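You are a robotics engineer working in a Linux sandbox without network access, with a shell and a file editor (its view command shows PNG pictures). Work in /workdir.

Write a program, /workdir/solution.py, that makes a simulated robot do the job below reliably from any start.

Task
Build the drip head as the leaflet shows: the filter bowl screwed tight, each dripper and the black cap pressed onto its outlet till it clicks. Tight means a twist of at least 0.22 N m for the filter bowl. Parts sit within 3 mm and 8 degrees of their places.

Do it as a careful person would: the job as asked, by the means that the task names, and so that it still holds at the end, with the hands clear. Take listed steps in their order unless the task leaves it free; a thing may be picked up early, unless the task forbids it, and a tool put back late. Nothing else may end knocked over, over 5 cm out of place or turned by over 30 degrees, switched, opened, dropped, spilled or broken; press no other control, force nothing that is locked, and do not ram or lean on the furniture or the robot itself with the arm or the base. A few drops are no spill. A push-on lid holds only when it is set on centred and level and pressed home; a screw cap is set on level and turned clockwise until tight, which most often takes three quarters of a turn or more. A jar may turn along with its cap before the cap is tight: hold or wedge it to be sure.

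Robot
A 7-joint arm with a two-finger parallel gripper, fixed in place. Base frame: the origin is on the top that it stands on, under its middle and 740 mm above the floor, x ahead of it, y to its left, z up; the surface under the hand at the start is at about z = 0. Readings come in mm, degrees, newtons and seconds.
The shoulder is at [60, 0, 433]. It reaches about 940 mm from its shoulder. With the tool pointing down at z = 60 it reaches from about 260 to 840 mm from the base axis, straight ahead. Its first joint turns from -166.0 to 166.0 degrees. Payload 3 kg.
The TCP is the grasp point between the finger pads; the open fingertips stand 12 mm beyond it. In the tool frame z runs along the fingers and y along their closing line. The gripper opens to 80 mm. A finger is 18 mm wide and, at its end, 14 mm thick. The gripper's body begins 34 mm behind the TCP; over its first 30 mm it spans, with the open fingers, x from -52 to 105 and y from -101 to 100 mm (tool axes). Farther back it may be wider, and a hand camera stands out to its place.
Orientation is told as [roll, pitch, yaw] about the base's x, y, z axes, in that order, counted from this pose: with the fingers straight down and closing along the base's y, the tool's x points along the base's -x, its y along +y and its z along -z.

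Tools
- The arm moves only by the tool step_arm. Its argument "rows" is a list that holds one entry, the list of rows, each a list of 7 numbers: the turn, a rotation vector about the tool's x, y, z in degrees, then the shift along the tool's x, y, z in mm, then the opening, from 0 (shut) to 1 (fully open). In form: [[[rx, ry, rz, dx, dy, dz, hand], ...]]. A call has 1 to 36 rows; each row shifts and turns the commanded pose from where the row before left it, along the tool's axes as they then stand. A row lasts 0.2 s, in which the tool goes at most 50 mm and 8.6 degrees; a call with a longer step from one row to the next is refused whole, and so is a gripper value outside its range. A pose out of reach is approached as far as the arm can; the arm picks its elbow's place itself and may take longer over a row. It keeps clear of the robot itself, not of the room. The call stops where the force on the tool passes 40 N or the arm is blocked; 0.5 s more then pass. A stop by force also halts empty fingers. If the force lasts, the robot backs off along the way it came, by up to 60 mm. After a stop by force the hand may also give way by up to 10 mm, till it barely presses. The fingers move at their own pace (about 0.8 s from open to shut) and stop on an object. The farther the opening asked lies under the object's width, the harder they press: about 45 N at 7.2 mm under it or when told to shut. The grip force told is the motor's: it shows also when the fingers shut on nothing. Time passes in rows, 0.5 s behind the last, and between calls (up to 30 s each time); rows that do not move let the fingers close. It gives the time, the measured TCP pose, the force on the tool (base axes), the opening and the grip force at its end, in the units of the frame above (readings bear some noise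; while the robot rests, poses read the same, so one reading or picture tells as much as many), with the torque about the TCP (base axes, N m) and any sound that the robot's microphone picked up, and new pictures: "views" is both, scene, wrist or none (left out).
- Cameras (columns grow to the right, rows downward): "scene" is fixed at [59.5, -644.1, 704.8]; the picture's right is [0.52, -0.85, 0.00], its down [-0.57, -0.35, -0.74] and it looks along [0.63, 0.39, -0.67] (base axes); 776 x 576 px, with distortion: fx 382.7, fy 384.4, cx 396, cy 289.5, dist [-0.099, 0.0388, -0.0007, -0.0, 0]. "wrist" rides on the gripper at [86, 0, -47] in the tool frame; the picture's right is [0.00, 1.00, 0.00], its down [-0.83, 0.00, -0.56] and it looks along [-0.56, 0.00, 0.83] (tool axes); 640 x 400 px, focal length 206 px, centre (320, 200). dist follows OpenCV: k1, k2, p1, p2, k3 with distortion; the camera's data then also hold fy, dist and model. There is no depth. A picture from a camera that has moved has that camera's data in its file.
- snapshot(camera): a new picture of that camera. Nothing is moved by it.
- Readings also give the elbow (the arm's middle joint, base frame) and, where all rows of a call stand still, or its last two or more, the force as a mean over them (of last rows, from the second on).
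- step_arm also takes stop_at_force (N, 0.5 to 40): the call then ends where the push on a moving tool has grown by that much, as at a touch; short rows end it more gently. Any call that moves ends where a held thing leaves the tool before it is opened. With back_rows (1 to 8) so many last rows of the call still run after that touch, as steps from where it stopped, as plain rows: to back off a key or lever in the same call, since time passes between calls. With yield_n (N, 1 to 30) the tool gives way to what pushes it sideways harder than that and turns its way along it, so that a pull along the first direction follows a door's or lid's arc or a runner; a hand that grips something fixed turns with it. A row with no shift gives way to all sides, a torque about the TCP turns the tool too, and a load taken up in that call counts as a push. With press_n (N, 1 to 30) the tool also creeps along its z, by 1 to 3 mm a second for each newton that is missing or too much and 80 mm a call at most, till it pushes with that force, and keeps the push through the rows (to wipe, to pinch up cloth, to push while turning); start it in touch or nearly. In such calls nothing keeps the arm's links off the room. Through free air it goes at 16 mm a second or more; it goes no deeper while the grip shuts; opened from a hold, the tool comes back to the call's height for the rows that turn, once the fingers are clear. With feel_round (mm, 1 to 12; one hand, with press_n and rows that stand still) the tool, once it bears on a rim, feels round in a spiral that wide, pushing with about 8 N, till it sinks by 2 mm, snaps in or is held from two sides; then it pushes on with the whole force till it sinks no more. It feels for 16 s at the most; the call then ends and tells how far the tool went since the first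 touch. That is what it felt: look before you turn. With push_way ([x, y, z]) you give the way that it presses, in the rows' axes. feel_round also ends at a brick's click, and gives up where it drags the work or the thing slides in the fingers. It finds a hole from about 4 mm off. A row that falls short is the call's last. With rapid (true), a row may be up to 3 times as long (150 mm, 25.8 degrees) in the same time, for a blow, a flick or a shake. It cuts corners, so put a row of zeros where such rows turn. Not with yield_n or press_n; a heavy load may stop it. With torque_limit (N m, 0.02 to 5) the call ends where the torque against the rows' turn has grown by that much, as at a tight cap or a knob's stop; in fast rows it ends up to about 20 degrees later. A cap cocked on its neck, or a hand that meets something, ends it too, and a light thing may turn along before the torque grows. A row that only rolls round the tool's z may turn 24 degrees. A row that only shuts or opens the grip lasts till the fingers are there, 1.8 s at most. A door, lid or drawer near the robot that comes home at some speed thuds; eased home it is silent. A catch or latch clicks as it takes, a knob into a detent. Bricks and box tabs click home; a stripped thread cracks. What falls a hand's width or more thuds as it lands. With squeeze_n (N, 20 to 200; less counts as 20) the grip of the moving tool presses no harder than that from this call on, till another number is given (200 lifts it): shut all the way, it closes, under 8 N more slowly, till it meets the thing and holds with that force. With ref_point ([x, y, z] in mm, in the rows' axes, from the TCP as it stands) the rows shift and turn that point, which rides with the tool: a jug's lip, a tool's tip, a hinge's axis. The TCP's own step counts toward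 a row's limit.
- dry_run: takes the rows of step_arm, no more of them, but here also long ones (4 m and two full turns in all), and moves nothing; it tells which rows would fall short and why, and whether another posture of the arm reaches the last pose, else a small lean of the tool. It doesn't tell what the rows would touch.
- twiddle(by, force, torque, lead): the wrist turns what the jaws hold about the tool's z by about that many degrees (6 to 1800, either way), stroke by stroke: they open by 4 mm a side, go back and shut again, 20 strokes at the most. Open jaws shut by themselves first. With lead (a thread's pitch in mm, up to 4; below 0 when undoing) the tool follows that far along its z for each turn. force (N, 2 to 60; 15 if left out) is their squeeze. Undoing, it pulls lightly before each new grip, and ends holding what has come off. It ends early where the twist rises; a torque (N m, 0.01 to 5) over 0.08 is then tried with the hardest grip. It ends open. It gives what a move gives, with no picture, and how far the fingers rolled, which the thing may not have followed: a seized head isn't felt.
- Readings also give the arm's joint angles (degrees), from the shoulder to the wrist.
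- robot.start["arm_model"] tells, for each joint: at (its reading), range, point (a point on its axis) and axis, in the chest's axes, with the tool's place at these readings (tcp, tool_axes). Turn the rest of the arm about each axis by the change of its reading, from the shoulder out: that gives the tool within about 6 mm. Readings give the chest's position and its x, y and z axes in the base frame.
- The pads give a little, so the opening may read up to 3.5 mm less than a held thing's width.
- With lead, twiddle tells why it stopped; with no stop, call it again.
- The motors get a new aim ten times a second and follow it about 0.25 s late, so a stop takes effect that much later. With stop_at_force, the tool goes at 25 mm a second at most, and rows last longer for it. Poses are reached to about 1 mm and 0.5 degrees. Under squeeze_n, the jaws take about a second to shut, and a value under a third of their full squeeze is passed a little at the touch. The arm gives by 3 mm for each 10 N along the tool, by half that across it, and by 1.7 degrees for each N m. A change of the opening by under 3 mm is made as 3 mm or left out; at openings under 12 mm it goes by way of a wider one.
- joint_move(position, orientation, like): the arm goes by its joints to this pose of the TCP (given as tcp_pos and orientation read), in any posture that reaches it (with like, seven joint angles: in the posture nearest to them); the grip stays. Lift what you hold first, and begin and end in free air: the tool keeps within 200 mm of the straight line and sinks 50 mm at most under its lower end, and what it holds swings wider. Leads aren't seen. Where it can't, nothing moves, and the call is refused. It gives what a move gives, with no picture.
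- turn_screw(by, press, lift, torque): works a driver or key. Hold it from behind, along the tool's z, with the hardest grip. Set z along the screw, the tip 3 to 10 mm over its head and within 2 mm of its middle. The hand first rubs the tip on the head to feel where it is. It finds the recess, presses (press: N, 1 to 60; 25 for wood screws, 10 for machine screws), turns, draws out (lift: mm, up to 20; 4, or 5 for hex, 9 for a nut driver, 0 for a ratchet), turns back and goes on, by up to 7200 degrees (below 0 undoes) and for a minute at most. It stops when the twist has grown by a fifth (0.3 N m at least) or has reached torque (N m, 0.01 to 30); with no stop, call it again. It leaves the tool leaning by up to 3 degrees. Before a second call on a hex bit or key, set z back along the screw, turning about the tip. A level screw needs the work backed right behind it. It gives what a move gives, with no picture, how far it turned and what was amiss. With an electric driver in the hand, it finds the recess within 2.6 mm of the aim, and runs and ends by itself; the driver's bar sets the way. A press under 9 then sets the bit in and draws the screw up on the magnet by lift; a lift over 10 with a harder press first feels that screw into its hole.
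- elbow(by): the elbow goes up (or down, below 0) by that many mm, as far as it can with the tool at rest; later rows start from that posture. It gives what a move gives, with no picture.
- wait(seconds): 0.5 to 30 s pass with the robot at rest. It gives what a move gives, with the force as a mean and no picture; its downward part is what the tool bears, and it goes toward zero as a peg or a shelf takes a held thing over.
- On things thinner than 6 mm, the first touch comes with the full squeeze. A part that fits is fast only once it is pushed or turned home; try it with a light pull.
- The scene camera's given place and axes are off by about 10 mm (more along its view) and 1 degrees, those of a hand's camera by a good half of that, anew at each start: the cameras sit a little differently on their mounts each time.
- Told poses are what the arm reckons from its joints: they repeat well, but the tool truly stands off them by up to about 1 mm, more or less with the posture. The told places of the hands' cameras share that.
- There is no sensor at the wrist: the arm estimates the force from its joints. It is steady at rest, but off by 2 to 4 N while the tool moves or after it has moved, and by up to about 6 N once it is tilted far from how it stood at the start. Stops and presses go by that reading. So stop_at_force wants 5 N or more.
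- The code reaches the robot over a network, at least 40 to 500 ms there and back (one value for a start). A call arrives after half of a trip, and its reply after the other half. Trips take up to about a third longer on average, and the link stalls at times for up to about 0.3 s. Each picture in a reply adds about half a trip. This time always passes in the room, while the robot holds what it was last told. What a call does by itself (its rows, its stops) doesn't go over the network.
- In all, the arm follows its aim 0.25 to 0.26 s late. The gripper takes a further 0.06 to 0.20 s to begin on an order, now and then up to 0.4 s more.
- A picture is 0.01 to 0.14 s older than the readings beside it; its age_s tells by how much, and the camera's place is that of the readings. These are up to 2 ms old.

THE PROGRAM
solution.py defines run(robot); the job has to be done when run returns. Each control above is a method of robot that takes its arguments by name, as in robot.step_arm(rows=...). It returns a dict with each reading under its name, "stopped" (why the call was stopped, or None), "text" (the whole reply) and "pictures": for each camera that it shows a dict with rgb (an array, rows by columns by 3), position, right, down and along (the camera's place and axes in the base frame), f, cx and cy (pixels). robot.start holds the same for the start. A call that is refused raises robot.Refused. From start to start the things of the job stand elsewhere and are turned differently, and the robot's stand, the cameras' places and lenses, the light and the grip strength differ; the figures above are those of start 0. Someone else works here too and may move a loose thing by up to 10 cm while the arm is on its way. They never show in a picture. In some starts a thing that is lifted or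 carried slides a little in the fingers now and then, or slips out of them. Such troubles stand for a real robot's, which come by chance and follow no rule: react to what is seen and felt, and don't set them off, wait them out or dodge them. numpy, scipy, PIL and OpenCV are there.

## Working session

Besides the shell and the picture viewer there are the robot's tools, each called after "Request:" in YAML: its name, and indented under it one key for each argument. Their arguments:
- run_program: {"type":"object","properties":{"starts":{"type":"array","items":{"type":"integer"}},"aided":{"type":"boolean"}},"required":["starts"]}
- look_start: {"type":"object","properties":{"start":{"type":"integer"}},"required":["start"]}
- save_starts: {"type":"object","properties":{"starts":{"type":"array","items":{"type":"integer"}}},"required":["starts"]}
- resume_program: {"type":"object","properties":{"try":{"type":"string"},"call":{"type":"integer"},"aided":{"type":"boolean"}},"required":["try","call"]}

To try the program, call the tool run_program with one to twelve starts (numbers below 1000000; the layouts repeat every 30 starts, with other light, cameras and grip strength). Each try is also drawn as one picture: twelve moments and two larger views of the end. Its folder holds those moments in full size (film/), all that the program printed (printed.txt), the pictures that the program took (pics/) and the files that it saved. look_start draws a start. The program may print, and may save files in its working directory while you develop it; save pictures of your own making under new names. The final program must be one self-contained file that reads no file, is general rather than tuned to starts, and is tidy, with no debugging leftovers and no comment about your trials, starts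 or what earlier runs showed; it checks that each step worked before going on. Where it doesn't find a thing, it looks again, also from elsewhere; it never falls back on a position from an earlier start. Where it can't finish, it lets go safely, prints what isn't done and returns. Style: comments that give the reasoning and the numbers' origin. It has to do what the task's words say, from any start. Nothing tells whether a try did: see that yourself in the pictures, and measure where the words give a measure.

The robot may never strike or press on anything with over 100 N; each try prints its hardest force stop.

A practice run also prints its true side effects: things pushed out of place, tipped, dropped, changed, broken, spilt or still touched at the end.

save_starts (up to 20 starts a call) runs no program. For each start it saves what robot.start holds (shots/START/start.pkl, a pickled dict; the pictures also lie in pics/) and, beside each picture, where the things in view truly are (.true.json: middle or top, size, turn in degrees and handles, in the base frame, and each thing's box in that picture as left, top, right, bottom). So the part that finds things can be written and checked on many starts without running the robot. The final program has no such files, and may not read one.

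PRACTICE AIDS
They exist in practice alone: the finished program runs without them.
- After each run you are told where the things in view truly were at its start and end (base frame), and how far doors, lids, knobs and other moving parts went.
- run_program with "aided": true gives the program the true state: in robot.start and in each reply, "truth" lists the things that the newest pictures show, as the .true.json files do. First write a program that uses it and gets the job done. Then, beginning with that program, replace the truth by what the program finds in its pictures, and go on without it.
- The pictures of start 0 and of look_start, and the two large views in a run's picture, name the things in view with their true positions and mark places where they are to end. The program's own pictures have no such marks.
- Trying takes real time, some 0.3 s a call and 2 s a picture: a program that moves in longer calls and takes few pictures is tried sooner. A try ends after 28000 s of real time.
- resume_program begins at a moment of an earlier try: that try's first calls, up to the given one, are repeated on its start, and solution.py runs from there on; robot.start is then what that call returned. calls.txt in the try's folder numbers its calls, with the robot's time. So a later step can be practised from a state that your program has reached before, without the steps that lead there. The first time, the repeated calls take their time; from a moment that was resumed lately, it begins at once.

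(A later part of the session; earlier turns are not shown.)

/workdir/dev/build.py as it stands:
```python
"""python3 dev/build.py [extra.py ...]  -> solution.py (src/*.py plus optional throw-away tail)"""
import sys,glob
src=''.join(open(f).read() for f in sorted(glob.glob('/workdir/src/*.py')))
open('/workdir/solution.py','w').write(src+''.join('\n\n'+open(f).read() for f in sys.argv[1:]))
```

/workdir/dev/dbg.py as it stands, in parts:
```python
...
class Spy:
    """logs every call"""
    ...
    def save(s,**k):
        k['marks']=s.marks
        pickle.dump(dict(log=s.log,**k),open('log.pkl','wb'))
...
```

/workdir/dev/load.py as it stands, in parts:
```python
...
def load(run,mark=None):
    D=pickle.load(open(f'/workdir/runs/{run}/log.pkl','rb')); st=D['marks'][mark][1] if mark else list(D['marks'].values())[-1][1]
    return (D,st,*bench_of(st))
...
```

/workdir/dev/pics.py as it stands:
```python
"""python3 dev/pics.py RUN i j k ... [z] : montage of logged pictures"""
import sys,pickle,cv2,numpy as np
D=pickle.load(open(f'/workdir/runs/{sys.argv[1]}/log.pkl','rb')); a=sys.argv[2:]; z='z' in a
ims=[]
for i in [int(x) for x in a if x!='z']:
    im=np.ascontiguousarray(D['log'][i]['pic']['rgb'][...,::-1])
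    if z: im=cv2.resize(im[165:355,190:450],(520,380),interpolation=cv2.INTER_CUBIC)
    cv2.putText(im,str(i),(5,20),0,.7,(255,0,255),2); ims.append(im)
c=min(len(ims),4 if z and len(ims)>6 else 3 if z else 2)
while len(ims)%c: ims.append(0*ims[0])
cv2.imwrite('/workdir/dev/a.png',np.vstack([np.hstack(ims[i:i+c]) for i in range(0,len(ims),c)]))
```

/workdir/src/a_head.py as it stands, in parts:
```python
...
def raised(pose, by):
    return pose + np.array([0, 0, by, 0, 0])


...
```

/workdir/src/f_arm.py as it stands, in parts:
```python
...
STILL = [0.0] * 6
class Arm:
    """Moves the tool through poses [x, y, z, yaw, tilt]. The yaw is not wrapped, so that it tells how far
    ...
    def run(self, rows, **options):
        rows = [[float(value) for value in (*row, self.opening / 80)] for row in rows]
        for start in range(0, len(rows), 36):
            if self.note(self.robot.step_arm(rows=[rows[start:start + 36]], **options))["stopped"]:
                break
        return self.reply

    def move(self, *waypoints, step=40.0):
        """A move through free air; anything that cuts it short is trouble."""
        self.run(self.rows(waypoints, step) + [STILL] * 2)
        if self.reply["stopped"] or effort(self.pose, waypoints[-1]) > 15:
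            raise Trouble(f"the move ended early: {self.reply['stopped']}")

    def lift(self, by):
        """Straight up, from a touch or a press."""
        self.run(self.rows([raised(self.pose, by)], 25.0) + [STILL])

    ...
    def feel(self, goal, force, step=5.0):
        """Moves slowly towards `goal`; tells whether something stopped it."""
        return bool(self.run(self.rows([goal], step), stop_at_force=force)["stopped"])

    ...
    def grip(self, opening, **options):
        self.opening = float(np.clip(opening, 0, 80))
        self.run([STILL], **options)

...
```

Request:
run_program:
  starts: [2,3,4,6,7,8]
  aided: true

```text
start 2: the program ran to its end; ended at 123 s after 49 calls; force stops 0; side effects: dr gasket is still touched; picture: runs/030_start2/film.png
truly, at the start (base frame, mm): filter screen middle [686.0, 80.0, 31.0], turned 118.0 degrees; rubber gasket middle [836.0, -84.0, 12.0], turned 94.0 degrees; filter bowl middle [685.0, -44.0, 27.0], turned -1.0 degrees; blue dripper middle [709.0, 319.0, 10.0], turned 10.0 degrees; red dripper middle [775.0, 147.0, 10.0], turned 131.0 degrees; blanking cap middle [836.0, 69.0, 10.0], turned 98.0 degrees; yellow dripper middle [827.0, 133.0, 10.0], turned 119.0 degrees; red dripper middle [765.0, 278.0, 10.0], turned 16.0 degrees; green dripper middle [826.0, -12.0, 10.0], turned -73.0 degrees; leaflet middle [426.0, 86.0, 133.0], turned 74.0 degrees
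truly, at the end (base frame, mm): filter screen middle [686.0, 80.0, 31.0], turned 118.0 degrees; rubber gasket middle [758.0, 55.0, 16.0], turned -81.0 degrees; filter bowl middle [685.0, -44.0, 27.0], turned -1.0 degrees; blue dripper middle [709.0, 319.0, 10.0], turned 10.0 degrees; red dripper middle [775.0, 147.0, 10.0], turned 131.0 degrees; blanking cap middle [836.0, 69.0, 10.0], turned 98.0 degrees; yellow dripper middle [827.0, 133.0, 10.0], turned 119.0 degrees; red dripper middle [765.0, 278.0, 10.0], turned 16.0 degrees; green dripper middle [826.0, -12.0, 10.0], turned -73.0 degrees; leaflet middle [426.0, 86.0, 133.0], turned 74.0 degrees; long axle sleeve middle [728.0, 470.0, 19.0], turned 94.0 degrees; nylon sheave middle [802.0, 490.0, 8.0], turned 94.0 degrees
T: the move ended early: stopped in row 31: the arm was blocked; the commanded pose is now the measured one
FAIL the move ended early: stopped in row 3: the arm was blocked; the commanded pose is now the measured one
calls 49 clock 122.3 cpu 11

start 3: the program ran to its end; ended at 467 s after 265 calls; force stops 1, the hardest at 48 N; side effects: none; picture: runs/030_start3/film.png
truly, at the start (base frame, mm): filter screen middle [680.0, 97.0, 31.0], turned -60.0 degrees; rubber gasket middle [747.0, -171.0, 12.0], turned 87.0 degrees; filter bowl middle [568.0, -175.0, 27.0], turned -4.0 degrees; blue dripper middle [677.0, -85.0, 10.0], turned -103.0 degrees; red dripper middle [626.0, 61.0, 10.0], turned 24.0 degrees; blanking cap middle [600.0, 338.0, 10.0], turned -17.0 degrees; yellow dripper middle [806.0, -91.0, 10.0], turned 84.0 degrees; red dripper middle [591.0, -92.0, 10.0], turned -26.0 degrees; green dripper middle [771.0, -244.0, 10.0], turned 42.0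 degrees
truly, at the end (base frame, mm): 
FAIL the gasket part could not be stood up
calls 265 clock 466.9 cpu 25

start 4: the program ran to its end; ended at 427 s after 260 calls; force stops 0; side effects: none; picture: runs/030_start4/film.png
truly, at the start (base frame, mm): filter screen middle [739.0, 163.0, 31.0], turned 13.0 degrees; rubber gasket middle [693.0, -109.0, 12.0], turned 87.0 degrees; filter bowl middle [688.0, -13.0, 27.0], turned 47.0 degrees; blue dripper middle [699.0, 212.0, 10.0], turned -41.0 degrees; red dripper middle [692.0, -166.0, 10.0], turned -51.0 degrees; blanking cap middle [528.0, 376.0, 10.0], turned -138.0 degrees; yellow dripper middle [568.0, 31.0, 10.0], turned -23.0 degrees; red dripper middle [585.0, 90.0, 10.0], turned 158.0 degrees; green dripper middle [529.0, -97.0, 10.0], turned -176.0 degrees; leaflet middle [341.0, 53.0, 133.0], turned 92.0 degrees
truly, at the end (base frame, mm): filter screen middle [739.0, 163.0, 31.0], turned 13.0 degrees; rubber gasket middle [606.0, -73.0, 2.0], turned 132.0 degrees; filter bowl middle [688.0, -13.0, 27.0], turned 47.0 degrees; blue dripper middle [699.0, 212.0, 10.0], turned -41.0 degrees; red dripper middle [692.0, -166.0, 10.0], turned -51.0 degrees; blanking cap middle [528.0, 376.0, 10.0], turned -138.0 degrees; yellow dripper middle [568.0, 31.0, 10.0], turned -23.0 degrees; red dripper middle [585.0, 90.0, 10.0], turned 158.0 degrees; green dripper middle [529.0, -97.0, 10.0], turned -176.0 degrees; leaflet middle [341.0, 53.0, 133.0], turned 92.0 degrees
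FAIL the gasket part could not be stood up
calls 260 clock 426.3 cpu 22

start 6: the program ran to its end; ended at 468 s after 306 calls; force stops 0; side effects: dr gasket on the floor; picture: runs/030_start6/film.png
truly, at the start (base frame, mm): filter screen middle [851.0, -104.0, 31.0], turned -59.0 degrees; rubber gasket middle [823.0, -39.0, 12.0], turned 93.0 degrees; filter bowl middle [703.0, 132.0, 27.0], turned -137.0 degrees; blue dripper middle [721.0, 250.0, 10.0], turned 121.0 degrees; red dripper middle [663.0, 378.0, 10.0], turned -44.0 degrees; blanking cap middle [743.0, 320.0, 10.0], turned 77.0 degrees; yellow dripper middle [715.0, 368.0, 10.0], turned 109.0 degrees; red dripper middle [783.0, 64.0, 10.0], turned -64.0 degrees; green dripper middle [806.0, 267.0, 10.0], turned -56.0 degrees; leaflet middle [426.0, 225.0, 133.0], turned 93.0 degrees
truly, at the end (base frame, mm): filter screen middle [851.0, -104.0, 31.0], turned -59.0 degrees; filter bowl middle [703.0, 132.0, 27.0], turned -137.0 degrees; blue dripper middle [721.0, 250.0, 10.0], turned 121.0 degrees; red dripper middle [663.0, 378.0, 10.0], turned -44.0 degrees; blanking cap middle [743.0, 320.0, 10.0], turned 77.0 degrees; yellow dripper middle [715.0, 368.0, 10.0], turned 109.0 degrees; red dripper middle [767.0, 52.0, 10.0], turned -150.0 degrees; green dripper middle [806.0, 267.0, 10.0], turned -56.0 degrees; leaflet middle [426.0, 225.0, 133.0], turned 93.0 degrees; long axle sleeve middle [721.0, 516.0, 19.0], turned 93.0 degrees; nylon sheave middle [795.0, 535.0, 8.0], turned 93.0 degrees; short collar middle [717.0, 580.0, 6.0], turned 93.0 degrees
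T: the gasket part was not found
T: the gasket part was not found
FAIL the gasket part was not found
calls 306 clock 468.1 cpu 53

start 7: the program ran to its end; ended at 115 s after 74 calls; force stops 1, the hardest at 47 N; side effects: none; picture: runs/030_start7/film.png
truly, at the start (base frame, mm): filter screen middle [588.0, -126.0, 31.0], turned 114.0 degrees; rubber gasket middle [741.0, -202.0, 12.0], turned 83.0 degrees; filter bowl middle [763.0, -27.0, 27.0], turned 145.0 degrees; blue dripper middle [746.0, 234.0, 10.0], turned -161.0 degrees; red dripper middle [591.0, -195.0, 10.0], turned 73.0 degrees; blanking cap middle [697.0, 252.0, 10.0], turned -59.0 degrees; yellow dripper middle [728.0, 299.0, 10.0], turned 97.0 degrees; red dripper middle [706.0, 91.0, 10.0], turned 29.0 degrees; green dripper middle [745.0, 146.0, 10.0], turned 55.0 degrees; leaflet middle [379.0, 120.0, 133.0], turned 84.0 degrees
truly, at the end (base frame, mm): filter screen middle [588.0, -126.0, 31.0], turned 114.0 degrees; rubber gasket middle [709.0, -166.0, 7.0], turned 81.0 degrees; filter bowl middle [763.0, -27.0, 27.0], turned 145.0 degrees; blue dripper middle [746.0, 234.0, 10.0], turned -161.0 degrees; red dripper middle [591.0, -195.0, 10.0], turned 73.0 degrees; blanking cap middle [697.0, 252.0, 10.0], turned -59.0 degrees; yellow dripper middle [728.0, 299.0, 10.0], turned 97.0 degrees; red dripper middle [706.0, 91.0, 10.0], turned 29.0 degrees; green dripper middle [745.0, 146.0, 10.0], turned 55.0 degrees
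T: the hand met something over the gasket part
T: the hand met something over the gasket part
T: the hand met something over the gasket part
FAIL the hand met something over the gasket part
calls 74 clock 114.7 cpu 11

start 8: the program ran to its end; ended at 166 s after 90 calls; force stops 2, the hardest at 40 N; side effects: none; picture: runs/030_start8/film.png
truly, at the start (base frame, mm): filter screen middle [559.0, 22.0, 31.0], turned -169.0 degrees; rubber gasket middle [736.0, -47.0, 12.0], turned 87.0 degrees; filter bowl middle [663.0, 137.0, 27.0], turned 0.0 degrees; blue dripper middle [759.0, 289.0, 10.0], turned 67.0 degrees; red dripper middle [587.0, -56.0, 10.0], turned -83.0 degrees; blanking cap middle [718.0, 198.0, 10.0], turned 10.0 degrees; yellow dripper middle [671.0, 239.0, 10.0], turned -179.0 degrees; red dripper middle [799.0, 72.0, 10.0], turned -177.0 degrees; green dripper middle [760.0, 123.0, 10.0], turned 24.0 degrees; leaflet middle [371.0, 123.0, 133.0], turned 95.0 degrees; ignition lead boot middle [148.0, 276.0, 7.0], turned 87.0 degrees; ignition lead boot middle [145.0, 217.0, 7.0], turned 87.0 degrees
truly, at the end (base frame, mm): filter screen middle [559.0, 22.0, 31.0], turned -169.0 degrees; rubber gasket middle [697.0, -13.0, 8.0], turned 85.0 degrees; filter bowl middle [663.0, 137.0, 27.0], turned 0.0 degrees; blue dripper middle [759.0, 289.0, 10.0], turned 67.0 degrees; red dripper middle [587.0, -56.0, 10.0], turned -83.0 degrees; blanking cap middle [718.0, 198.0, 10.0], turned 10.0 degrees; yellow dripper middle [671.0, 239.0, 10.0], turned -179.0 degrees; red dripper middle [799.0, 72.0, 10.0], turned -177.0 degrees; green dripper middle [760.0, 123.0, 10.0], turned 24.0 degrees; leaflet middle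 [371.0, 123.0, 133.0], turned 95.0 degrees
T: the gasket part slipped out
T: the gasket part slipped out
T: the gasket part has moved
T: the gasket part has moved
T: the gasket part has moved
FAIL the gasket part has moved
calls 90 clock 165.5 cpu 17
```

```bash
cd /workdir && cat > dev/lg.py <<'EOF'
"""python3 dev/lg.py RUN [from [to]] [-n] : compact log; -n notes only"""
import sys,re
a=[x for x in sys.argv[1:] if x[0]!='-']; lo=int(a[1]) if len(a)>1 else 0; hi=int(a[2]) if len(a)>2 else 10**6; n=0
for l in open(f'/workdir/runs/{a[0]}/log.txt'):
    l=l.rstrip(); m=re.match(r'#(\d+)',l)
    if m: n=int(m.group(1))
    if not lo<=n<=hi: continue
    if '-n' in sys.argv:
        if m and 'stopped' not in l and 'heard' not in l or 'as was asked' in l or l.startswith(('hold','align','MARK hover','hover')) and '-v' not in sys.argv: continue
        if not m: l=f'({n}) '+l
    l=re.sub(r'mean force: \[.*?\]( \| )?','',l); l=re.sub(r", 'push_way': \[.*?\]",'',l); l=l.replace('step_arm ','').replace(', ',' ').replace("'",'')
    l=re.sub(r'; the commanded pose.*?(\||$)',' ',l).replace('the force on the tool changed by as much as was asked','touch')
    if '-q' not in sys.argv: l=re.sub(r' q \[.*?\]','',l)
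    if '-t' not in sys.argv: l=re.sub(r' T \[.*?\]','',l); l=re.sub(r' t\d+\.\d','',l)
    print(l[:420])
EOF
python3 dev/lg.py 030_start2 24 -q; for s in 3 4 6 7 8; do echo == $s; python3 dev/lg.py 030_start$s -n | head -9; done
```

```text
#24 17  [667.5 170.9 150.8] [0.2 10.2 -66.3] F [0.9 2.2 1.7] gap 80.1 0.1 q [25 40 -12 105 28 40 60] 
#25 snap 10
#26 36  [631.2 -60.3 179.9] [0.1 -27.7 131.1] F [2.5 2.1 1.1] gap 80.1 0.2 q [-39 42 32 103 -4 62 -139]
#27 4  [629.5 -73.5 180.3] [0.1 -29.9 142.6] F [0.0 1.5 0.3] gap 80.1 0.1 q [-38 45 32 97 -9 70 -147] 
#28 elbow  {by: 100} [629.7 -73.0 180.3] [-0.1 -29.9 142.6] F [1.0 -1.0 0.2] gap 80.1 0.1 q [-16 40 5 97 10 70 -159] out of reach approached as far as the arm can: row 1
#29 snap 11
bowl(683.9,-43.2,27.2|0 m0.91 c0.92) gasket(844.2,-97.5,2.0|up m0.59 c0.29) blue(713.6,321.3,10.0|-170 m0.85 c0.95) green(826.0,-14.7,10.0|107 m0.88 c0.89) red(771.8,152.0,10.0|-48 m0.91 c0.95) red(768.7,280.4,10.0|up m0.91 c0.90) yellow(824.5,138.2,10.0|-61 m0.79 c0.95) screen(686.1,81.2,31.0|up m0.89 c1.00) black(836.1,69.8,10.0|up m0.89 c0.96)
MARK step0 call 29
#30 14  [777.2 -71.2 104.0] [0.2 14.9 158.3] F [-0.4 0.2 0.5] gap 80.1 0.0 q [-4 53 -2 93 -8 20 -156] 
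#31 snap 12
PLAN gasket(835.6,-83.4,12.0|up m0.88 c1.00) [817.2 -101.1 21.0 133.9 6.0] 14.0 [776.9 76.7 15.0 -40.3 6.0] 44 False
#32 1  [777.2 -71.2 104.0] [0.2 14.8 158.3] F [-0.5 0.1 0.6] gap 14.4 0.0 q [-4 53 -2 93 -8 20 -156] 
#33 9  [817.7 -101.1 66.2] [0.0 6.2 133.8] F [1.0 -0.9 0.5] gap 14.4 0.0 q [-4 69 -4 65 -1 42 -139] 
#34 snap 13
hover gasket(835.6,-83.4,12.0|up m0.88 c1.00) gasket(835.1,-82.1,12.0|up m1.00 c0.00) 0.81
#35 3  [816.1 -99.3 42.8] [0.0 5.7 133.8] F [-1.7 -0.1 2.1] gap 14.4 0.0 q [-5 72 -3 62 -1 41 -139] 
#36 6 {stop_at_force: 10.0} [817.5 -99.8 23.9] [-0.1 6.2 133.9] F [-2.2 -0.2 6.7] gap 14.1 0.0 q [-5 76 -3 59 -1 41 -139]
#37 2  [817.6 -99.8 23.9] [-0.3 6.1 133.9] F [-4.9 1.5 11.6] gap 14.1 0.0 q [-5 76 -3 59 -1 41 -139]
#38 2  [817.6 -99.7 23.9] [-0.3 6.2 133.9] F [-4.9 0.5 14.6] gap 13.8 0.1 q [-5 76 -3 59 -1 41 -139]
#39 2  [817.7 -99.7 23.8] [-0.5 6.2 133.9] F [-7.4 2.5 19.5] gap 13.8 0.1 q [-4 76 -5 59 1 40 -140]
#40 2  [817.5 -99.8 23.8] [-0.7 6.3 133.9] F [-6.0 2.5 21.7] gap 14.1 0.1 q [-4 76 -4 59 1 40 -140]
#41 2  [817.6 -99.8 23.8] [-0.8 6.2 133.9] F [-8.6 3.0 25.5] gap 13.8 0.0 q [-4 76 -4 59 1 40 -140]
#42 2  [817.6 -99.8 23.8] [-0.9 6.3 133.9] F [-7.4 2.9 27.7] gap 13.8 0.1 q [-4 75 -4 60 1 40 -140]
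#43 1 {squeeze_n: 20.0} [820.0 -97.1 23.7] [-1.1 6.3 134.0] F [-0.1 5.5 22.7] gap 6.3 22.8 q [-4 76 -4 59 1 40 -140] 
#44 2  [813.6 -100.4 27.5] [0.9 6.0 134.3] F [-1.2 -2.0 1.4] gap 6.3 23.2 q [-4 75 -5 60 0 41 -139]
#45 31  [776.5 77.2 40.5] [-0.3 6.0 -40.4] F [-0.2 0.0 0.8] gap 6.3 22.8 q [23 72 -26 66 37 54 29] the upper arm leant on something up to 24 N | stops so far: 1 | stopped in row 31: the arm was blocked 
TROUBLE the move ended early: stopped in row 31: the arm was blocked 
#46 3  [776.7 77.7 80.2] [-0.3 5.9 -40.4] F [-0.1 1.2 0.5] gap 6.3 22.7 q [24 67 -27 71 36 55 28] stops so far: 1
#47 6  [773.4 73.5 35.3] [0.2 5.9 -40.4] F [-0.5 -0.3 1.3] gap 6.3 22.8 q [22 72 -25 68 37 52 28] stops so far: 1
#48 snap 14
#49 3  [774.6 74.3 27.9] [0.2 5.9 -40.4] F [1.0 0.4 0.0] gap 6.3 23.3 q [22 73 -25 66 37 52 28] the upper arm leant on something up to 18 N | stops so far: 2 | stopped in row 3: the arm was blocked 
== 3
(24) bowl(567.3,-206.0,27.2|-1 m0.89 c0.29) gasket(755.2,-190.4,2.0|up m0.57 c0.29) blue(675.6,-90.4,10.0|up m0.82 c0.94) red(629.8,61.4,10.0|up m0.88 c1.00) red(589.9,-96.1,10.0|65 m0.79 c0.94) screen(679.9,96.6,31.0|up m0.85 c1.00) black(600.4,337.0,10.0|up m0.82 c0.93)
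(24) MARK step0 call 24
(26) PLAN gasket(746.9,-172.4,12.0|up m0.88 c1.00) [772.4 -172.0 21.0 -89.1 0.0] 14.0 [741.7 5.2 13.5 -84.7 0.0] 18 False
#39 1 {squeeze_n: 20.0} [768.6 -172.3 22.8] [-0.8 0.1 -89.3] F [-2.1 -0.2 4.0] gap 6.7 13.6 stops so far: 1 the hardest at 48 N | stopped in row 1: the force on the tool passed its limit at 48 N (the readings are from after the stop) 
(48) PLAN gasket(717.8,3.1,2.0|up m0.92 c1.00) [699.9 -15.0 13.5 -44.7 0.0] 14.0 [698.4 -15.2 13.5 -44.7 0.0] 2 False
(64) PLAN gasket(715.6,1.8,2.0|up m0.90 c1.00) [697.6 -16.3 13.5 -44.8 0.0] 14.0 [698.4 -15.2 13.5 -44.7 0.0] 2 False
(81) PLAN gasket(715.3,1.1,2.0|up m0.90 c1.00) [697.3 -17.0 13.5 -44.9 0.0] 14.0 [698.4 -15.2 13.5 -44.7 0.0] 2 False
#101 19  [760.7 -71.8 172.9] [0.4 15.4 63.6] F [-0.5 -1.1 -1.0] gap 16.0 0.1 heard: thud | stops so far: 1 the hardest at 48 N
(104) PLAN gasket(744.5,50.6,2.0|up m0.85 c1.00) [737.5 26.0 13.5 -15.8 0.0] 14.0 [705.6 -20.3 13.5 -24.7 0.0] 4 False
== 4
(26) bowl(688.9,-13.0,27.2|47 m0.95 c1.00) gasket(695.6,-117.5,2.0|up m0.79 c0.75) blue(702.7,210.1,10.0|140 m0.78 c0.81) green(524.8,-97.7,10.0|6 m0.86 c0.73) red(581.7,91.4,10.0|-22 m0.85 c1.00) red(694.6,-170.0,10.0|129 m0.89 c0.59) yellow(570.4,35.1,10.0|-113 m0.57 c1.00) screen(758.1,156.9,13.0|161 m0.79 c0.58) black(528.5,376.5,10.0|up m0.86 c1.00)
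(26) MARK step0 call 26
(29) PLAN gasket(693.7,-109.5,12.0|up m0.88 c1.00) [672.8 -124.2 21.0 -54.8 0.0] 14.0 [608.6 -96.7 13.5 7.5 0.0] 27 False
(50) PLAN gasket(605.9,-73.1,2.0|up m0.90 c1.00) [609.2 -98.4 13.5 7.4 0.0] 14.0 [608.6 -96.7 13.5 7.5 0.0] 13 False
(65) PLAN gasket(605.4,-73.0,2.0|up m0.89 c1.00) [608.7 -98.3 13.5 7.4 0.0] 14.0 [608.6 -96.7 13.5 7.5 0.0] 13 False
(85) PLAN gasket(604.5,-68.7,2.0|up m0.90 c1.00) [607.9 -94.0 13.5 7.8 0.0] 14.0 [608.6 -96.7 13.5 7.5 0.0] 14 False
(101) PLAN gasket(606.1,-72.4,2.0|up m0.91 c1.00) [609.4 -97.7 13.5 7.4 0.0] 14.0 [608.6 -96.7 13.5 7.5 0.0] 14 False
(116) PLAN gasket(606.6,-72.6,2.0|up m0.89 c1.00) [609.9 -97.8 13.5 7.4 0.0] 14.0 [608.6 -96.7 13.5 7.5 0.0] 14 False
(131) PLAN gasket(605.3,-72.6,2.0|up m0.89 c1.00) [608.6 -97.9 13.5 7.4 0.0] 14.0 [608.6 -96.7 13.5 7.5 0.0] 14 False
== 6
(26) bowl(703.9,132.3,27.2|-137 m0.89 c1.00) gasket(833.6,-56.8,2.0|up m0.55 c0.27) blue(718.5,253.5,10.0|up m0.74 c1.00) green(808.5,264.3,10.0|125 m0.91 c0.83) red(666.9,375.8,10.0|136 m0.95 c1.00) red(786.3,60.3,10.0|119 m0.82 c0.64) yellow(714.3,373.3,10.0|-69 m0.86 c0.96) screen(851.6,-103.8,31.0|up m0.88 c0.42) black(743.8,320.0,10.0|up m0.86 c0.96)
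(26) MARK step0 call 26
(29) PLAN gasket(823.7,-39.5,12.0|up m0.80 c1.00) [798.4 -42.6 21.0 97.0 0.0] 14.0 [706.2 -13.1 13.6 94.0 0.0] 20 False
#55 8  [783.3 63.1 172.6] [0.1 14.8 104.5] F [0.3 0.7 -0.2] gap 16.1 0.1 heard: thud
(62) PLAN gasket(730.1,68.2,2.0|up m0.75 c0.81) [712.3 49.9 13.5 135.8 0.0] 14.0 [713.3 -29.0 13.6 134.0 0.0] 20 False
(79) PLAN gasket(731.3,-12.6,2.0|up m0.83 c1.00) [713.0 -30.3 13.5 133.9 0.0] 14.0 [689.2 -57.6 13.6 131.4 0.0] 11 False
(94) PLAN gasket(707.6,-41.4,2.0|up m0.83 c1.00) [726.7 -24.6 13.5 131.3 0.0] 14.0 [727.5 -23.8 13.6 131.4 0.0] 9 False
(110) PLAN gasket(709.5,-39.7,2.0|up m0.82 c1.00) [690.4 -56.6 13.5 131.5 0.0] 14.0 [689.2 -57.6 13.6 131.4 0.0] 9 False
(125) PLAN gasket(707.7,-41.6,2.0|up m0.84 c1.00) [688.6 -58.4 13.5 131.3 0.0] 14.0 [689.2 -57.6 13.6 131.4 0.0] 9 False
== 7
(25) bowl(763.0,-26.7,27.2|146 m0.96 c1.00) gasket(742.5,-209.9,2.0|up m0.55 c0.74) blue(741.9,233.0,10.0|19 m0.86 c0.99) green(749.2,149.6,10.0|-124 m0.90 c0.89) red(710.5,93.1,10.0|-150 m0.78 c0.94) red(591.6,-190.5,10.0|-111 m0.81 c0.69) yellow(727.5,304.0,10.0|up m0.89 c0.92) screen(588.4,-125.2,31.0|up m0.93 c0.98) black(697.1,252.4,10.0|up m0.83 c0.96)
(25) MARK step0 call 25
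(27) PLAN gasket(741.3,-201.9,12.0|up m0.89 c1.00) [766.7 -204.7 21.0 -96.5 0.0] 14.0 [730.3 -168.2 13.9 -99.3 0.0] 12 False
#39 1 {squeeze_n: 20.0} [763.0 -205.3 23.0] [-0.7 0.0 -96.5] F [-1.5 1.9 4.2] gap 6.7 10.7 stops so far: 1 the hardest at 47 N | stopped in row 1: the force on the tool passed its limit at 47 N (the readings are from after the stop) 
(49) PLAN gasket(707.8,-165.5,2.0|up m0.87 c1.00) [732.9 -169.6 13.5 -99.3 0.0] 14.0 [730.3 -168.2 13.9 -99.3 0.0] 3 False
(54) TROUBLE the hand met something over the gasket part
(58) PLAN gasket(708.9,-165.8,2.0|up m0.85 c1.00) [734.0 -169.9 13.5 -99.3 0.0] 14.0 [730.3 -168.2 13.9 -99.3 0.0] 3 False
(63) TROUBLE the hand met something over the gasket part
(67) PLAN gasket(708.9,-165.8,2.0|up m0.86 c1.00) [734.1 -169.9 13.5 -99.3 0.0] 14.0 [730.3 -168.2 13.9 -99.3 0.0] 3 False
== 8
(31) bowl(664.1,137.3,27.2|0 m0.91 c0.97) gasket(744.3,-64.6,2.0|up m0.60 c0.28) blue(760.2,294.0,10.0|-114 m0.77 c0.94) green(765.5,125.8,10.0|-157 m0.90 c0.97) red(795.5,70.8,10.0|0 m0.96 c0.61) red(586.7,-59.9,10.0|100 m0.84 c0.63) yellow(666.6,239.0,10.0|2 m0.65 c0.99) screen(558.4,22.1,31.0|up m0.92 c1.00) black(718.4,198.1,10.0|up m0.80 c0.92)
(31) MARK step0 call 31
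(33) PLAN gasket(736.0,-46.5,12.0|up m0.88 c1.00) [725.6 -69.8 21.0 156.1 0.0] 14.0 [686.2 -34.5 13.5 154.0 0.0] 11 False
#45 1 {squeeze_n: 20.0} [726.0 -69.4 22.4] [0.0 0.0 155.7] F [-0.9 0.7 0.9] gap 8.1 0.1 stops so far: 1 the hardest at 40 N | stopped in row 1: the force on the tool passed its limit at 40 N (the readings are from after the stop) 
(46) TROUBLE the gasket part slipped out
(50) PLAN gasket(735.6,-47.1,12.0|up m0.86 c0.99) [725.3 -70.4 21.0 156.0 0.0] 14.0 [686.2 -34.5 13.5 154.0 0.0] 12 False
#62 1 {squeeze_n: 20.0} [725.5 -69.7 22.2] [0.0 -0.1 155.8] F [-0.6 0.3 0.9] gap 9.4 0.1 stops so far: 2 the hardest at 40 N | stopped in row 1: the force on the tool passed its limit at 40 N (the readings are from after the stop) 
#67 7 {stop_at_force: 7.0} [687.3 -34.7 19.0] [0.0 -0.1 153.8] F [0.2 1.7 2.7] gap 0.0 0.0 stops so far: 2 the hardest at 40 N | stopped in row 4: the held thing left the tool 
(67) TROUBLE the gasket part slipped out
```

```bash
cd /workdir && python3 dev/lg.py 030_start6 36 58; python3 dev/lg.py 030_start3 88 102
```

```text
#36 2  [799.0 -42.4 22.8] [-0.3 -0.1 97.3] F [-3.5 -0.1 9.2] gap 13.1 0.1
#37 2  [799.0 -42.4 22.8] [-0.4 0.0 97.3] F [-3.0 -2.1 10.0] gap 13.1 0.0
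#38 2  [799.1 -42.4 22.8] [-0.4 0.0 97.3] F [-4.7 -1.6 14.0] gap 12.9 0.1
#39 2  [799.0 -42.4 22.8] [-0.5 0.0 97.3] F [-4.1 -3.6 15.3] gap 12.9 0.1
#40 2  [799.1 -42.4 22.8] [-0.6 0.0 97.3] F [-4.7 -3.6 16.9] gap 12.9 0.0
#41 1 {squeeze_n: 20.0} [801.8 -41.9 22.8] [-0.7 0.1 97.1] F [3.4 -4.3 15.3] gap 6.4 21.4 
#42 2  [796.3 -39.5 31.7] [0.4 -0.1 97.1] F [0.3 0.2 -0.3] gap 6.4 20.7
#43 8  [706.7 -13.3 34.8] [0.3 0.0 94.3] F [-1.3 -0.6 -0.3] gap 6.4 21.2 
#44 snap 13
#45 3  [706.5 -12.3 21.4] [-0.1 0.0 93.8] F [0.0 -0.1 -0.2] gap 6.2 21.3 
#46 6 {stop_at_force: 7.0} [705.3 -13.3 13.0] [-0.1 0.0 93.8] F [-0.2 -0.5 0.6] gap 6.2 20.2
#47 1  [705.3 -13.4 12.9] [-0.1 0.0 94.3] F [-0.2 0.2 0.8] gap 16.1 0.0 
#48 3  [706.0 -13.3 62.9] [-0.1 0.0 94.4] F [-0.5 -0.1 -0.5] gap 16.1 0.0
#49 9  [710.7 57.7 105.3] [-0.1 14.7 103.9] F [1.5 1.3 0.0] gap 16.1 0.0 
#50 snap 14
#51 6  [710.6 57.7 171.8] [0.3 15.1 104.1] F [0.5 1.1 0.8] gap 16.1 0.1 
#52 snap 15
#53 14  [744.4 293.3 172.9] [0.1 15.1 92.9] F [-0.1 1.0 -0.2] gap 16.1 0.0 
#54 snap 16
#55 8  [783.3 63.1 172.6] [0.1 14.8 104.5] F [0.3 0.7 -0.2] gap 16.1 0.1 heard: thud
#56 snap 17
#57 13  [685.5 458.2 171.7] [0.1 15.1 167.6] F [-0.7 0.5 2.0] gap 16.1 0.0 
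#58 snap 18
#88 2  [698.3 -17.2 33.6] [-0.1 0.0 -44.9] F [0.1 -2.0 0.8] gap 6.1 22.6 stops so far: 1 the hardest at 48 N
#89 3  [698.5 -14.7 33.6] [-0.1 0.0 -44.9] F [0.1 -1.2 0.1] gap 6.1 22.2 stops so far: 1 the hardest at 48 N
#90 snap 22
#91 3  [698.6 -15.1 22.1] [-0.1 0.0 -44.9] F [0.1 -1.2 -0.8] gap 6.1 23.1 stops so far: 1 the hardest at 48 N
#92 7 {stop_at_force: 7.0} [698.8 -14.9 13.2] [0.2 0.1 -44.5] F [-1.4 -0.5 2.4] gap 6.1 22.9 stops so far: 1 the hardest at 48 N
#93 1  [698.5 -15.6 13.3] [0.2 0.1 -44.6] F [-1.1 -2.6 3.1] gap 15.7 0.1 stops so far: 1 the hardest at 48 N
#94 3  [698.6 -15.4 62.4] [0.3 0.1 -44.6] F [0.0 -1.4 0.0] gap 16.0 0.0 stops so far: 1 the hardest at 48 N
#95 8  [767.5 -46.5 104.6] [0.0 14.9 -44.6] F [-0.5 -0.3 0.0] gap 16.0 0.1 stops so far: 1 the hardest at 48 N
#96 snap 23
#97 4  [767.4 -45.8 172.8] [-0.1 14.9 -44.6] F [-1.6 -0.7 -0.5] gap 16.0 0.0 stops so far: 1 the hardest at 48 N
#98 snap 24
#99 5  [758.7 53.3 172.5] [0.1 14.9 -36.6] F [0.3 -1.1 -0.5] gap 16.0 0.0 stops so far: 1 the hardest at 48 N
#100 snap 25
#101 19  [760.7 -71.8 172.9] [0.4 15.4 63.6] F [-0.5 -1.1 -1.0] gap 16.0 0.1 heard: thud | stops so far: 1 the hardest at 48 N
#102 snap 26
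```

View /workdir/runs/030_start2/film.png

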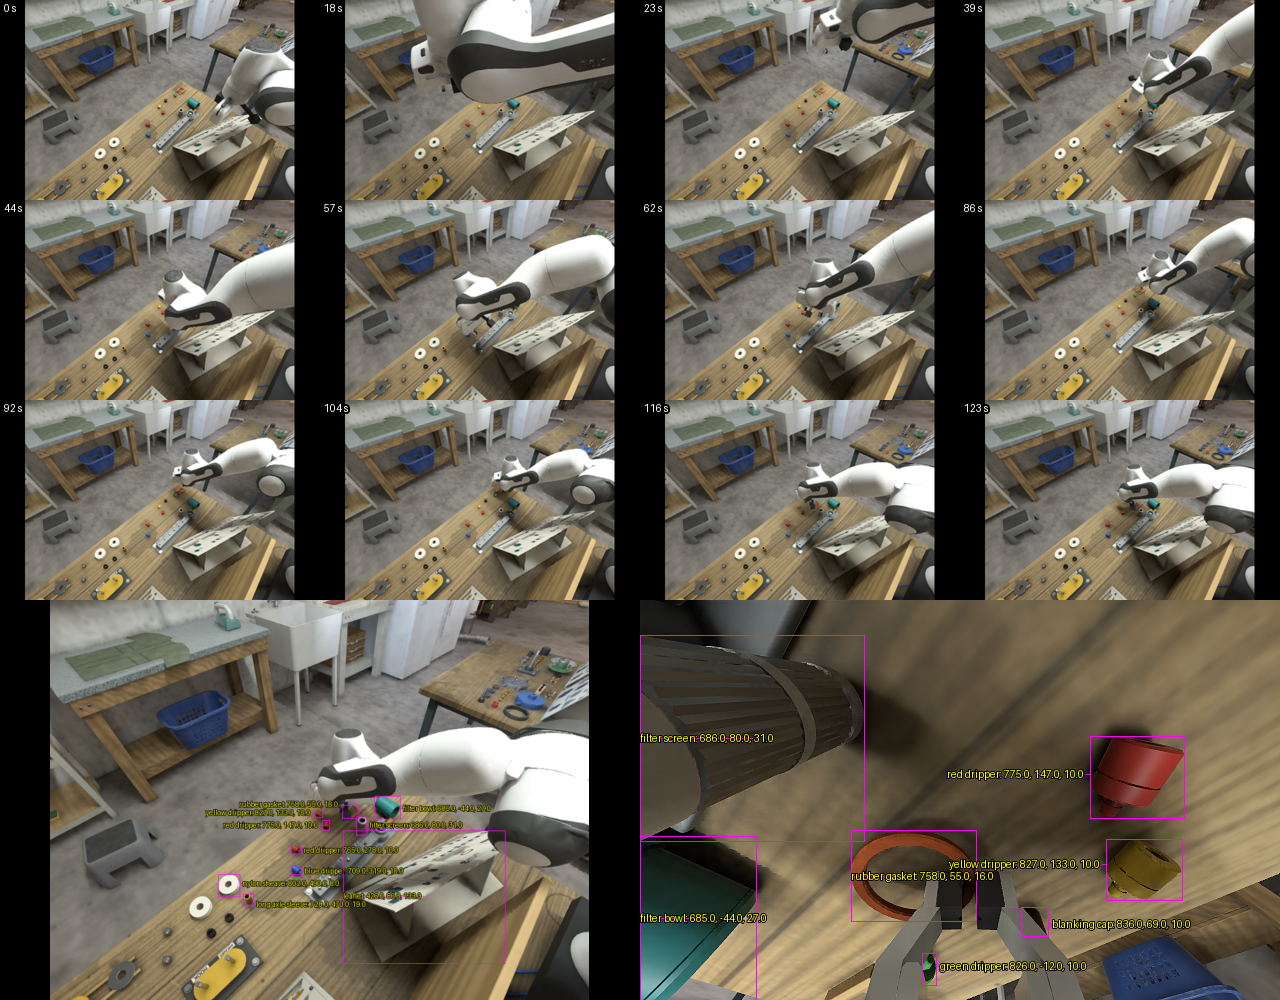

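```bash
cd /workdir && python3 dev/pics.py 030_start6 13 14 16 17
```

```text
(no output)
```

View /workdir/dev/a.png

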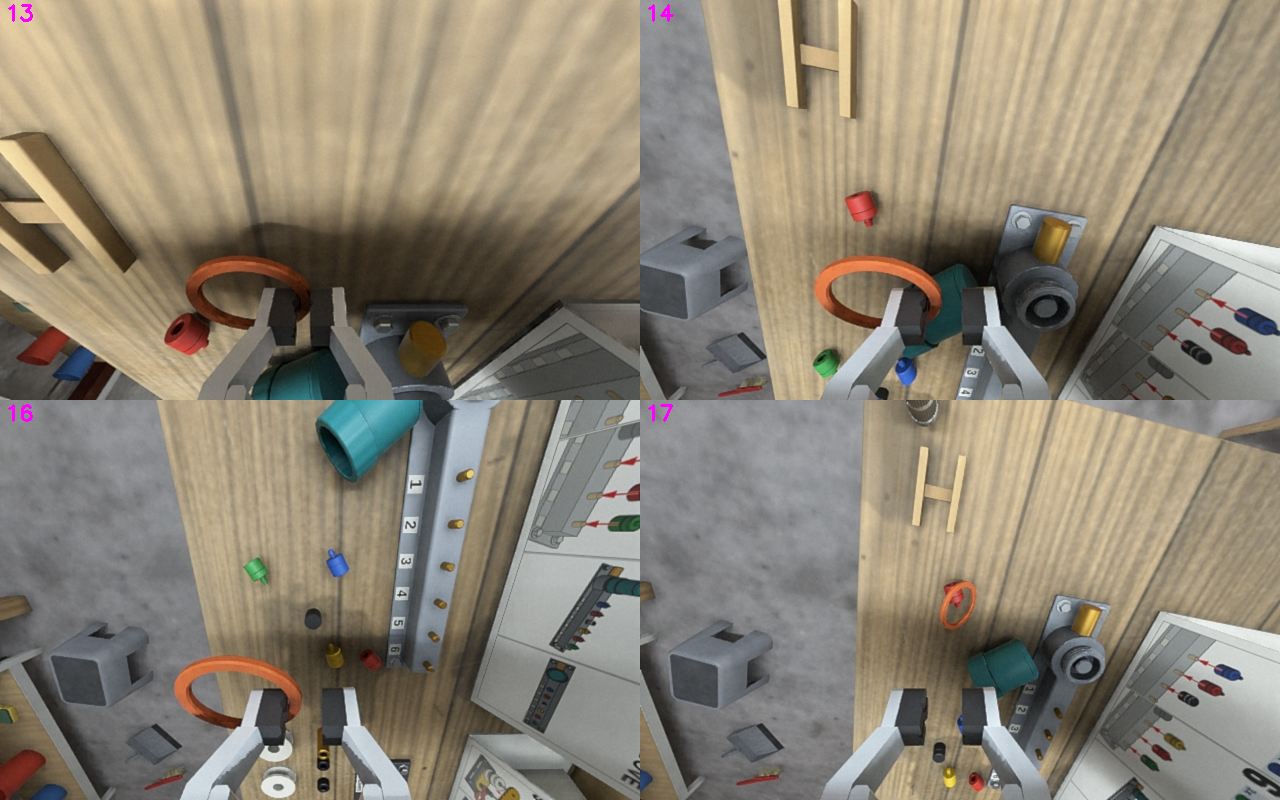

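```bash
cd /workdir && cat > dev/t13.py <<'EOF'
import pickle,numpy as np
for s in (3,4,6):
    D=pickle.load(open(f'runs/030_start{s}/log.pkl','rb')); print('start',s); out=[]
    for i,e in enumerate(D['log']):
        g=[t for t in e['truth'] if 'gasket' in t['name']]
        if g and g[0]['centre'][2]>14 and i>9:
            t=g[0]; d=np.array(t['centre'])-e['p']
            out.append(f"{i}:{'H' if e['gap']<10 else 'STUCK'} dz{d[2]:.0f} r{np.hypot(*d[:2]):.0f} t{t['tilt']:.0f} g{e['gap']}")
    print(' | '.join(out))
print(g, D['log'][13]['truth'][0])
EOF
python3 dev/t13.py
```

```text
start 3
13:H dz-10 r24 t0 g6.1 | 16:H dz-12 r24 t0 g6.4 | 19:H dz-12 r24 t0 g6.1 | 22:H dz-12 r24 t0 g6.1 | 23:STUCK dz-11 r30 t15 g16.0 | 24:STUCK dz-12 r29 t15 g16.0 | 25:STUCK dz-10 r29 t15 g16.0 | 29:H dz-12 r25 t180 g6.4 | 32:H dz-12 r25 t180 g6.4 | 35:H dz-12 r25 t180 g6.1 | 38:H dz-12 r25 t180 g6.4 | 41:H dz-12 r24 t180 g6.4 | 44:H dz-11 r24 t180 g6.4 | 47:H dz-11 r25 t179 g6.4 | 50:H dz-11 r24 t180 g6.4 | 53:H dz-11 r24 t180 g6.4 | 56:H dz-12 r24 t179 g6.1
start 4
13:H dz-11 r25 t0 g6.4 | 16:H dz-11 r24 t0 g6.2 | 19:H dz-12 r24 t0 g6.0 | 22:H dz-12 r25 t1 g6.2 | 25:H dz-12 r25 t0 g6.2 | 28:H dz-12 r24 t1 g6.3 | 31:H dz-12 r25 t1 g6.2 | 34:H dz-11 r25 t0 g6.3 | 37:H dz-12 r24 t0 g6.3 | 40:H dz-12 r25 t0 g6.3 | 43:H dz-11 r24 t1 g6.2 | 46:H dz-11 r24 t0 g6.4 | 49:H dz-11 r24 t1 g6.3 | 52:H dz-12 r24 t0 g6.2
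start 6
13:H dz-11 r23 t0 g6.4 | 14:STUCK dz-10 r29 t15 g16.1 | 15:STUCK dz-11 r29 t15 g16.1 | 16:STUCK dz-10 r29 t15 g16.1 | 17:STUCK dz-135 r17 t70 g16.1 | 22:H dz-11 r24 t180 g6.2 | 25:H dz-12 r24 t180 g6.2 | 28:H dz-12 r25 t180 g6.2 | 31:H dz-12 r24 t179 g6.2 | 34:H dz-11 r25 t179 g6.2 | 37:H dz-12 r25 t180 g6.2 | 40:H dz-11 r24 t180 g6.2 | 43:H dz-10 r25 t179 g6.2 | 44:STUCK dz-10 r30 t165 g16.1 | 45:STUCK dz-11 r29 t165 g16.1 | 49:H dz-9 r25 t173 g6.2 | 52:H dz-12 r24 t180 g6.2 | 55:H dz-11 r24 t180 g6.2 | 56:STUCK dz-11 r29 t165 g16.1 | 57:STUCK dz-11 r29 t165 g16.1 | 58:STUCK dz-11 r29 t165 g16.1 | 59:STUCK dz-11 r29 t165 g16.1 | 60:STUCK dz-11 r29 t165 g16.1 | 61:STUCK dz-11 r29 t165 g16.1 | 62:STUCK dz-11 r29 t165 g16.1
[{'name': 'rubber gasket', 'centre': [-182.0, -555.0, -738.0], 'size': [56.0, 56.0, 4.0], 'yaw': 176.0, 'tilt': 180, 'foot_top_z': [-740.0, -736.0]}] {'name': 'filter screen', 'centre': [851.0, -104.0, 31.0], 'size': [26.0, 25.0, 62.0], 'yaw': -59.0, 'tilt': 0, 'foot_top_z': [0.0, 62.0]}
```

```bash
cd /workdir && cat > dev/e7.py <<'EOF'
def run(robot):
    spy=Spy(robot); arm=Arm(spy); arm.opening=16.
    def tell(tag):
        o=spy.snapshot(camera='wrist'); g=[t for t in o['truth'] if 'gasket' in t['name']]
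        print(tag,[((np.array(t['centre'])-arm.pose[:3]).round(0).tolist(),t['tilt']) for t in g],arm.pose[2],arm.gap)
    low=arm.pose.copy()
    arm.lift(10); tell('stuck?')
    for sq in (20.,45.):
        arm.move(raised(low,.7)); arm.grip(0.,squeeze_n=sq); arm.grip(16.); arm.lift(10); tell('regrip')
    arm.move(raised(low,.7)); arm.grip(30.); arm.lift(10); tell('wide')
    arm.move(raised(low,3)); arm.feel(raised(low,-3),6.,1.); arm.lift(10); tell('tap')
    arm.move(raised(low,4)); arm.run([[-5,0,0,0,0,0]]*2+[STILL]*2); tell('roll-'); arm.run([[5,0,0,0,0,0]]*2+[STILL]*2); arm.lift(10); tell('after')
    arm.move(raised(low,4)); arm.run([[5,0,0,0,0,0]]*2+[STILL]*2); tell('roll+'); arm.run([[-5,0,0,0,0,0]]*2+[STILL]*2); arm.lift(10); tell('after')
    spy.save()
EOF
python3 dev/build.py dev/dbg.py dev/e7.py; sed -n 45,49p runs/030_start6/calls.txt
```

```text
45 81.0 s step_arm
46 82.8 s step_arm
47 83.7 s step_arm
48 84.9 s step_arm
49 87.2 s step_arm
```

Request:
resume_program:
  try: "030_start6"
  call: 47
  aided: true

```text
start 6: the program ran to its end; ended at 111 s after 32 calls; force stops 0; side effects: none; picture: runs/031_start6/film.png
truly, at the start (base frame, mm): filter screen middle [851.0, -104.0, 31.0], turned -59.0 degrees; rubber gasket middle [823.0, -39.0, 12.0], turned 93.0 degrees; filter bowl middle [703.0, 132.0, 27.0], turned -137.0 degrees; blue dripper middle [721.0, 250.0, 10.0], turned 121.0 degrees; red dripper middle [663.0, 378.0, 10.0], turned -44.0 degrees; blanking cap middle [743.0, 320.0, 10.0], turned 77.0 degrees; yellow dripper middle [715.0, 368.0, 10.0], turned 109.0 degrees; red dripper middle [783.0, 64.0, 10.0], turned -64.0 degrees; green dripper middle [806.0, 267.0, 10.0], turned -56.0 degrees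; leaflet middle [426.0, 225.0, 133.0], turned 93.0 degrees
truly, at the end (base frame, mm): rubber gasket middle [738.0, -10.0, 2.0], turned 92.0 degrees; filter bowl middle [703.0, 132.0, 27.0], turned -137.0 degrees; blue dripper middle [721.0, 250.0, 10.0], turned 121.0 degrees; red dripper middle [663.0, 378.0, 10.0], turned -44.0 degrees; blanking cap middle [743.0, 320.0, 10.0], turned 77.0 degrees; yellow dripper middle [715.0, 368.0, 10.0], turned 109.0 degrees; red dripper middle [783.0, 64.0, 10.0], turned -64.0 degrees; green dripper middle [806.0, 267.0, 10.0], turned -56.0 degrees; leaflet middle [426.0, 225.0, 133.0], turned 93.0 degrees
stuck? [([28.0, 2.0, -10.0], 0)] 22.3 16.1
regrip [([29.0, 2.0, -11.0], 1)] 23.7 16.1
regrip [([29.0, 2.0, -11.0], 1)] 23.9 16.1
wide [([36.0, 3.0, -10.0], 0)] 22.4 29.9
tap [([36.0, 2.0, -10.0], 0)] 22.2 29.9
roll- [([34.0, 3.0, -16.0], 0)] 18.5 30.1
after [([33.0, 3.0, -25.0], 0)] 26.8 29.9
roll+ [([33.0, 4.0, -16.0], 0)] 17.6 29.9
after [([32.0, 4.0, -25.0], 0)] 26.9 29.9
```

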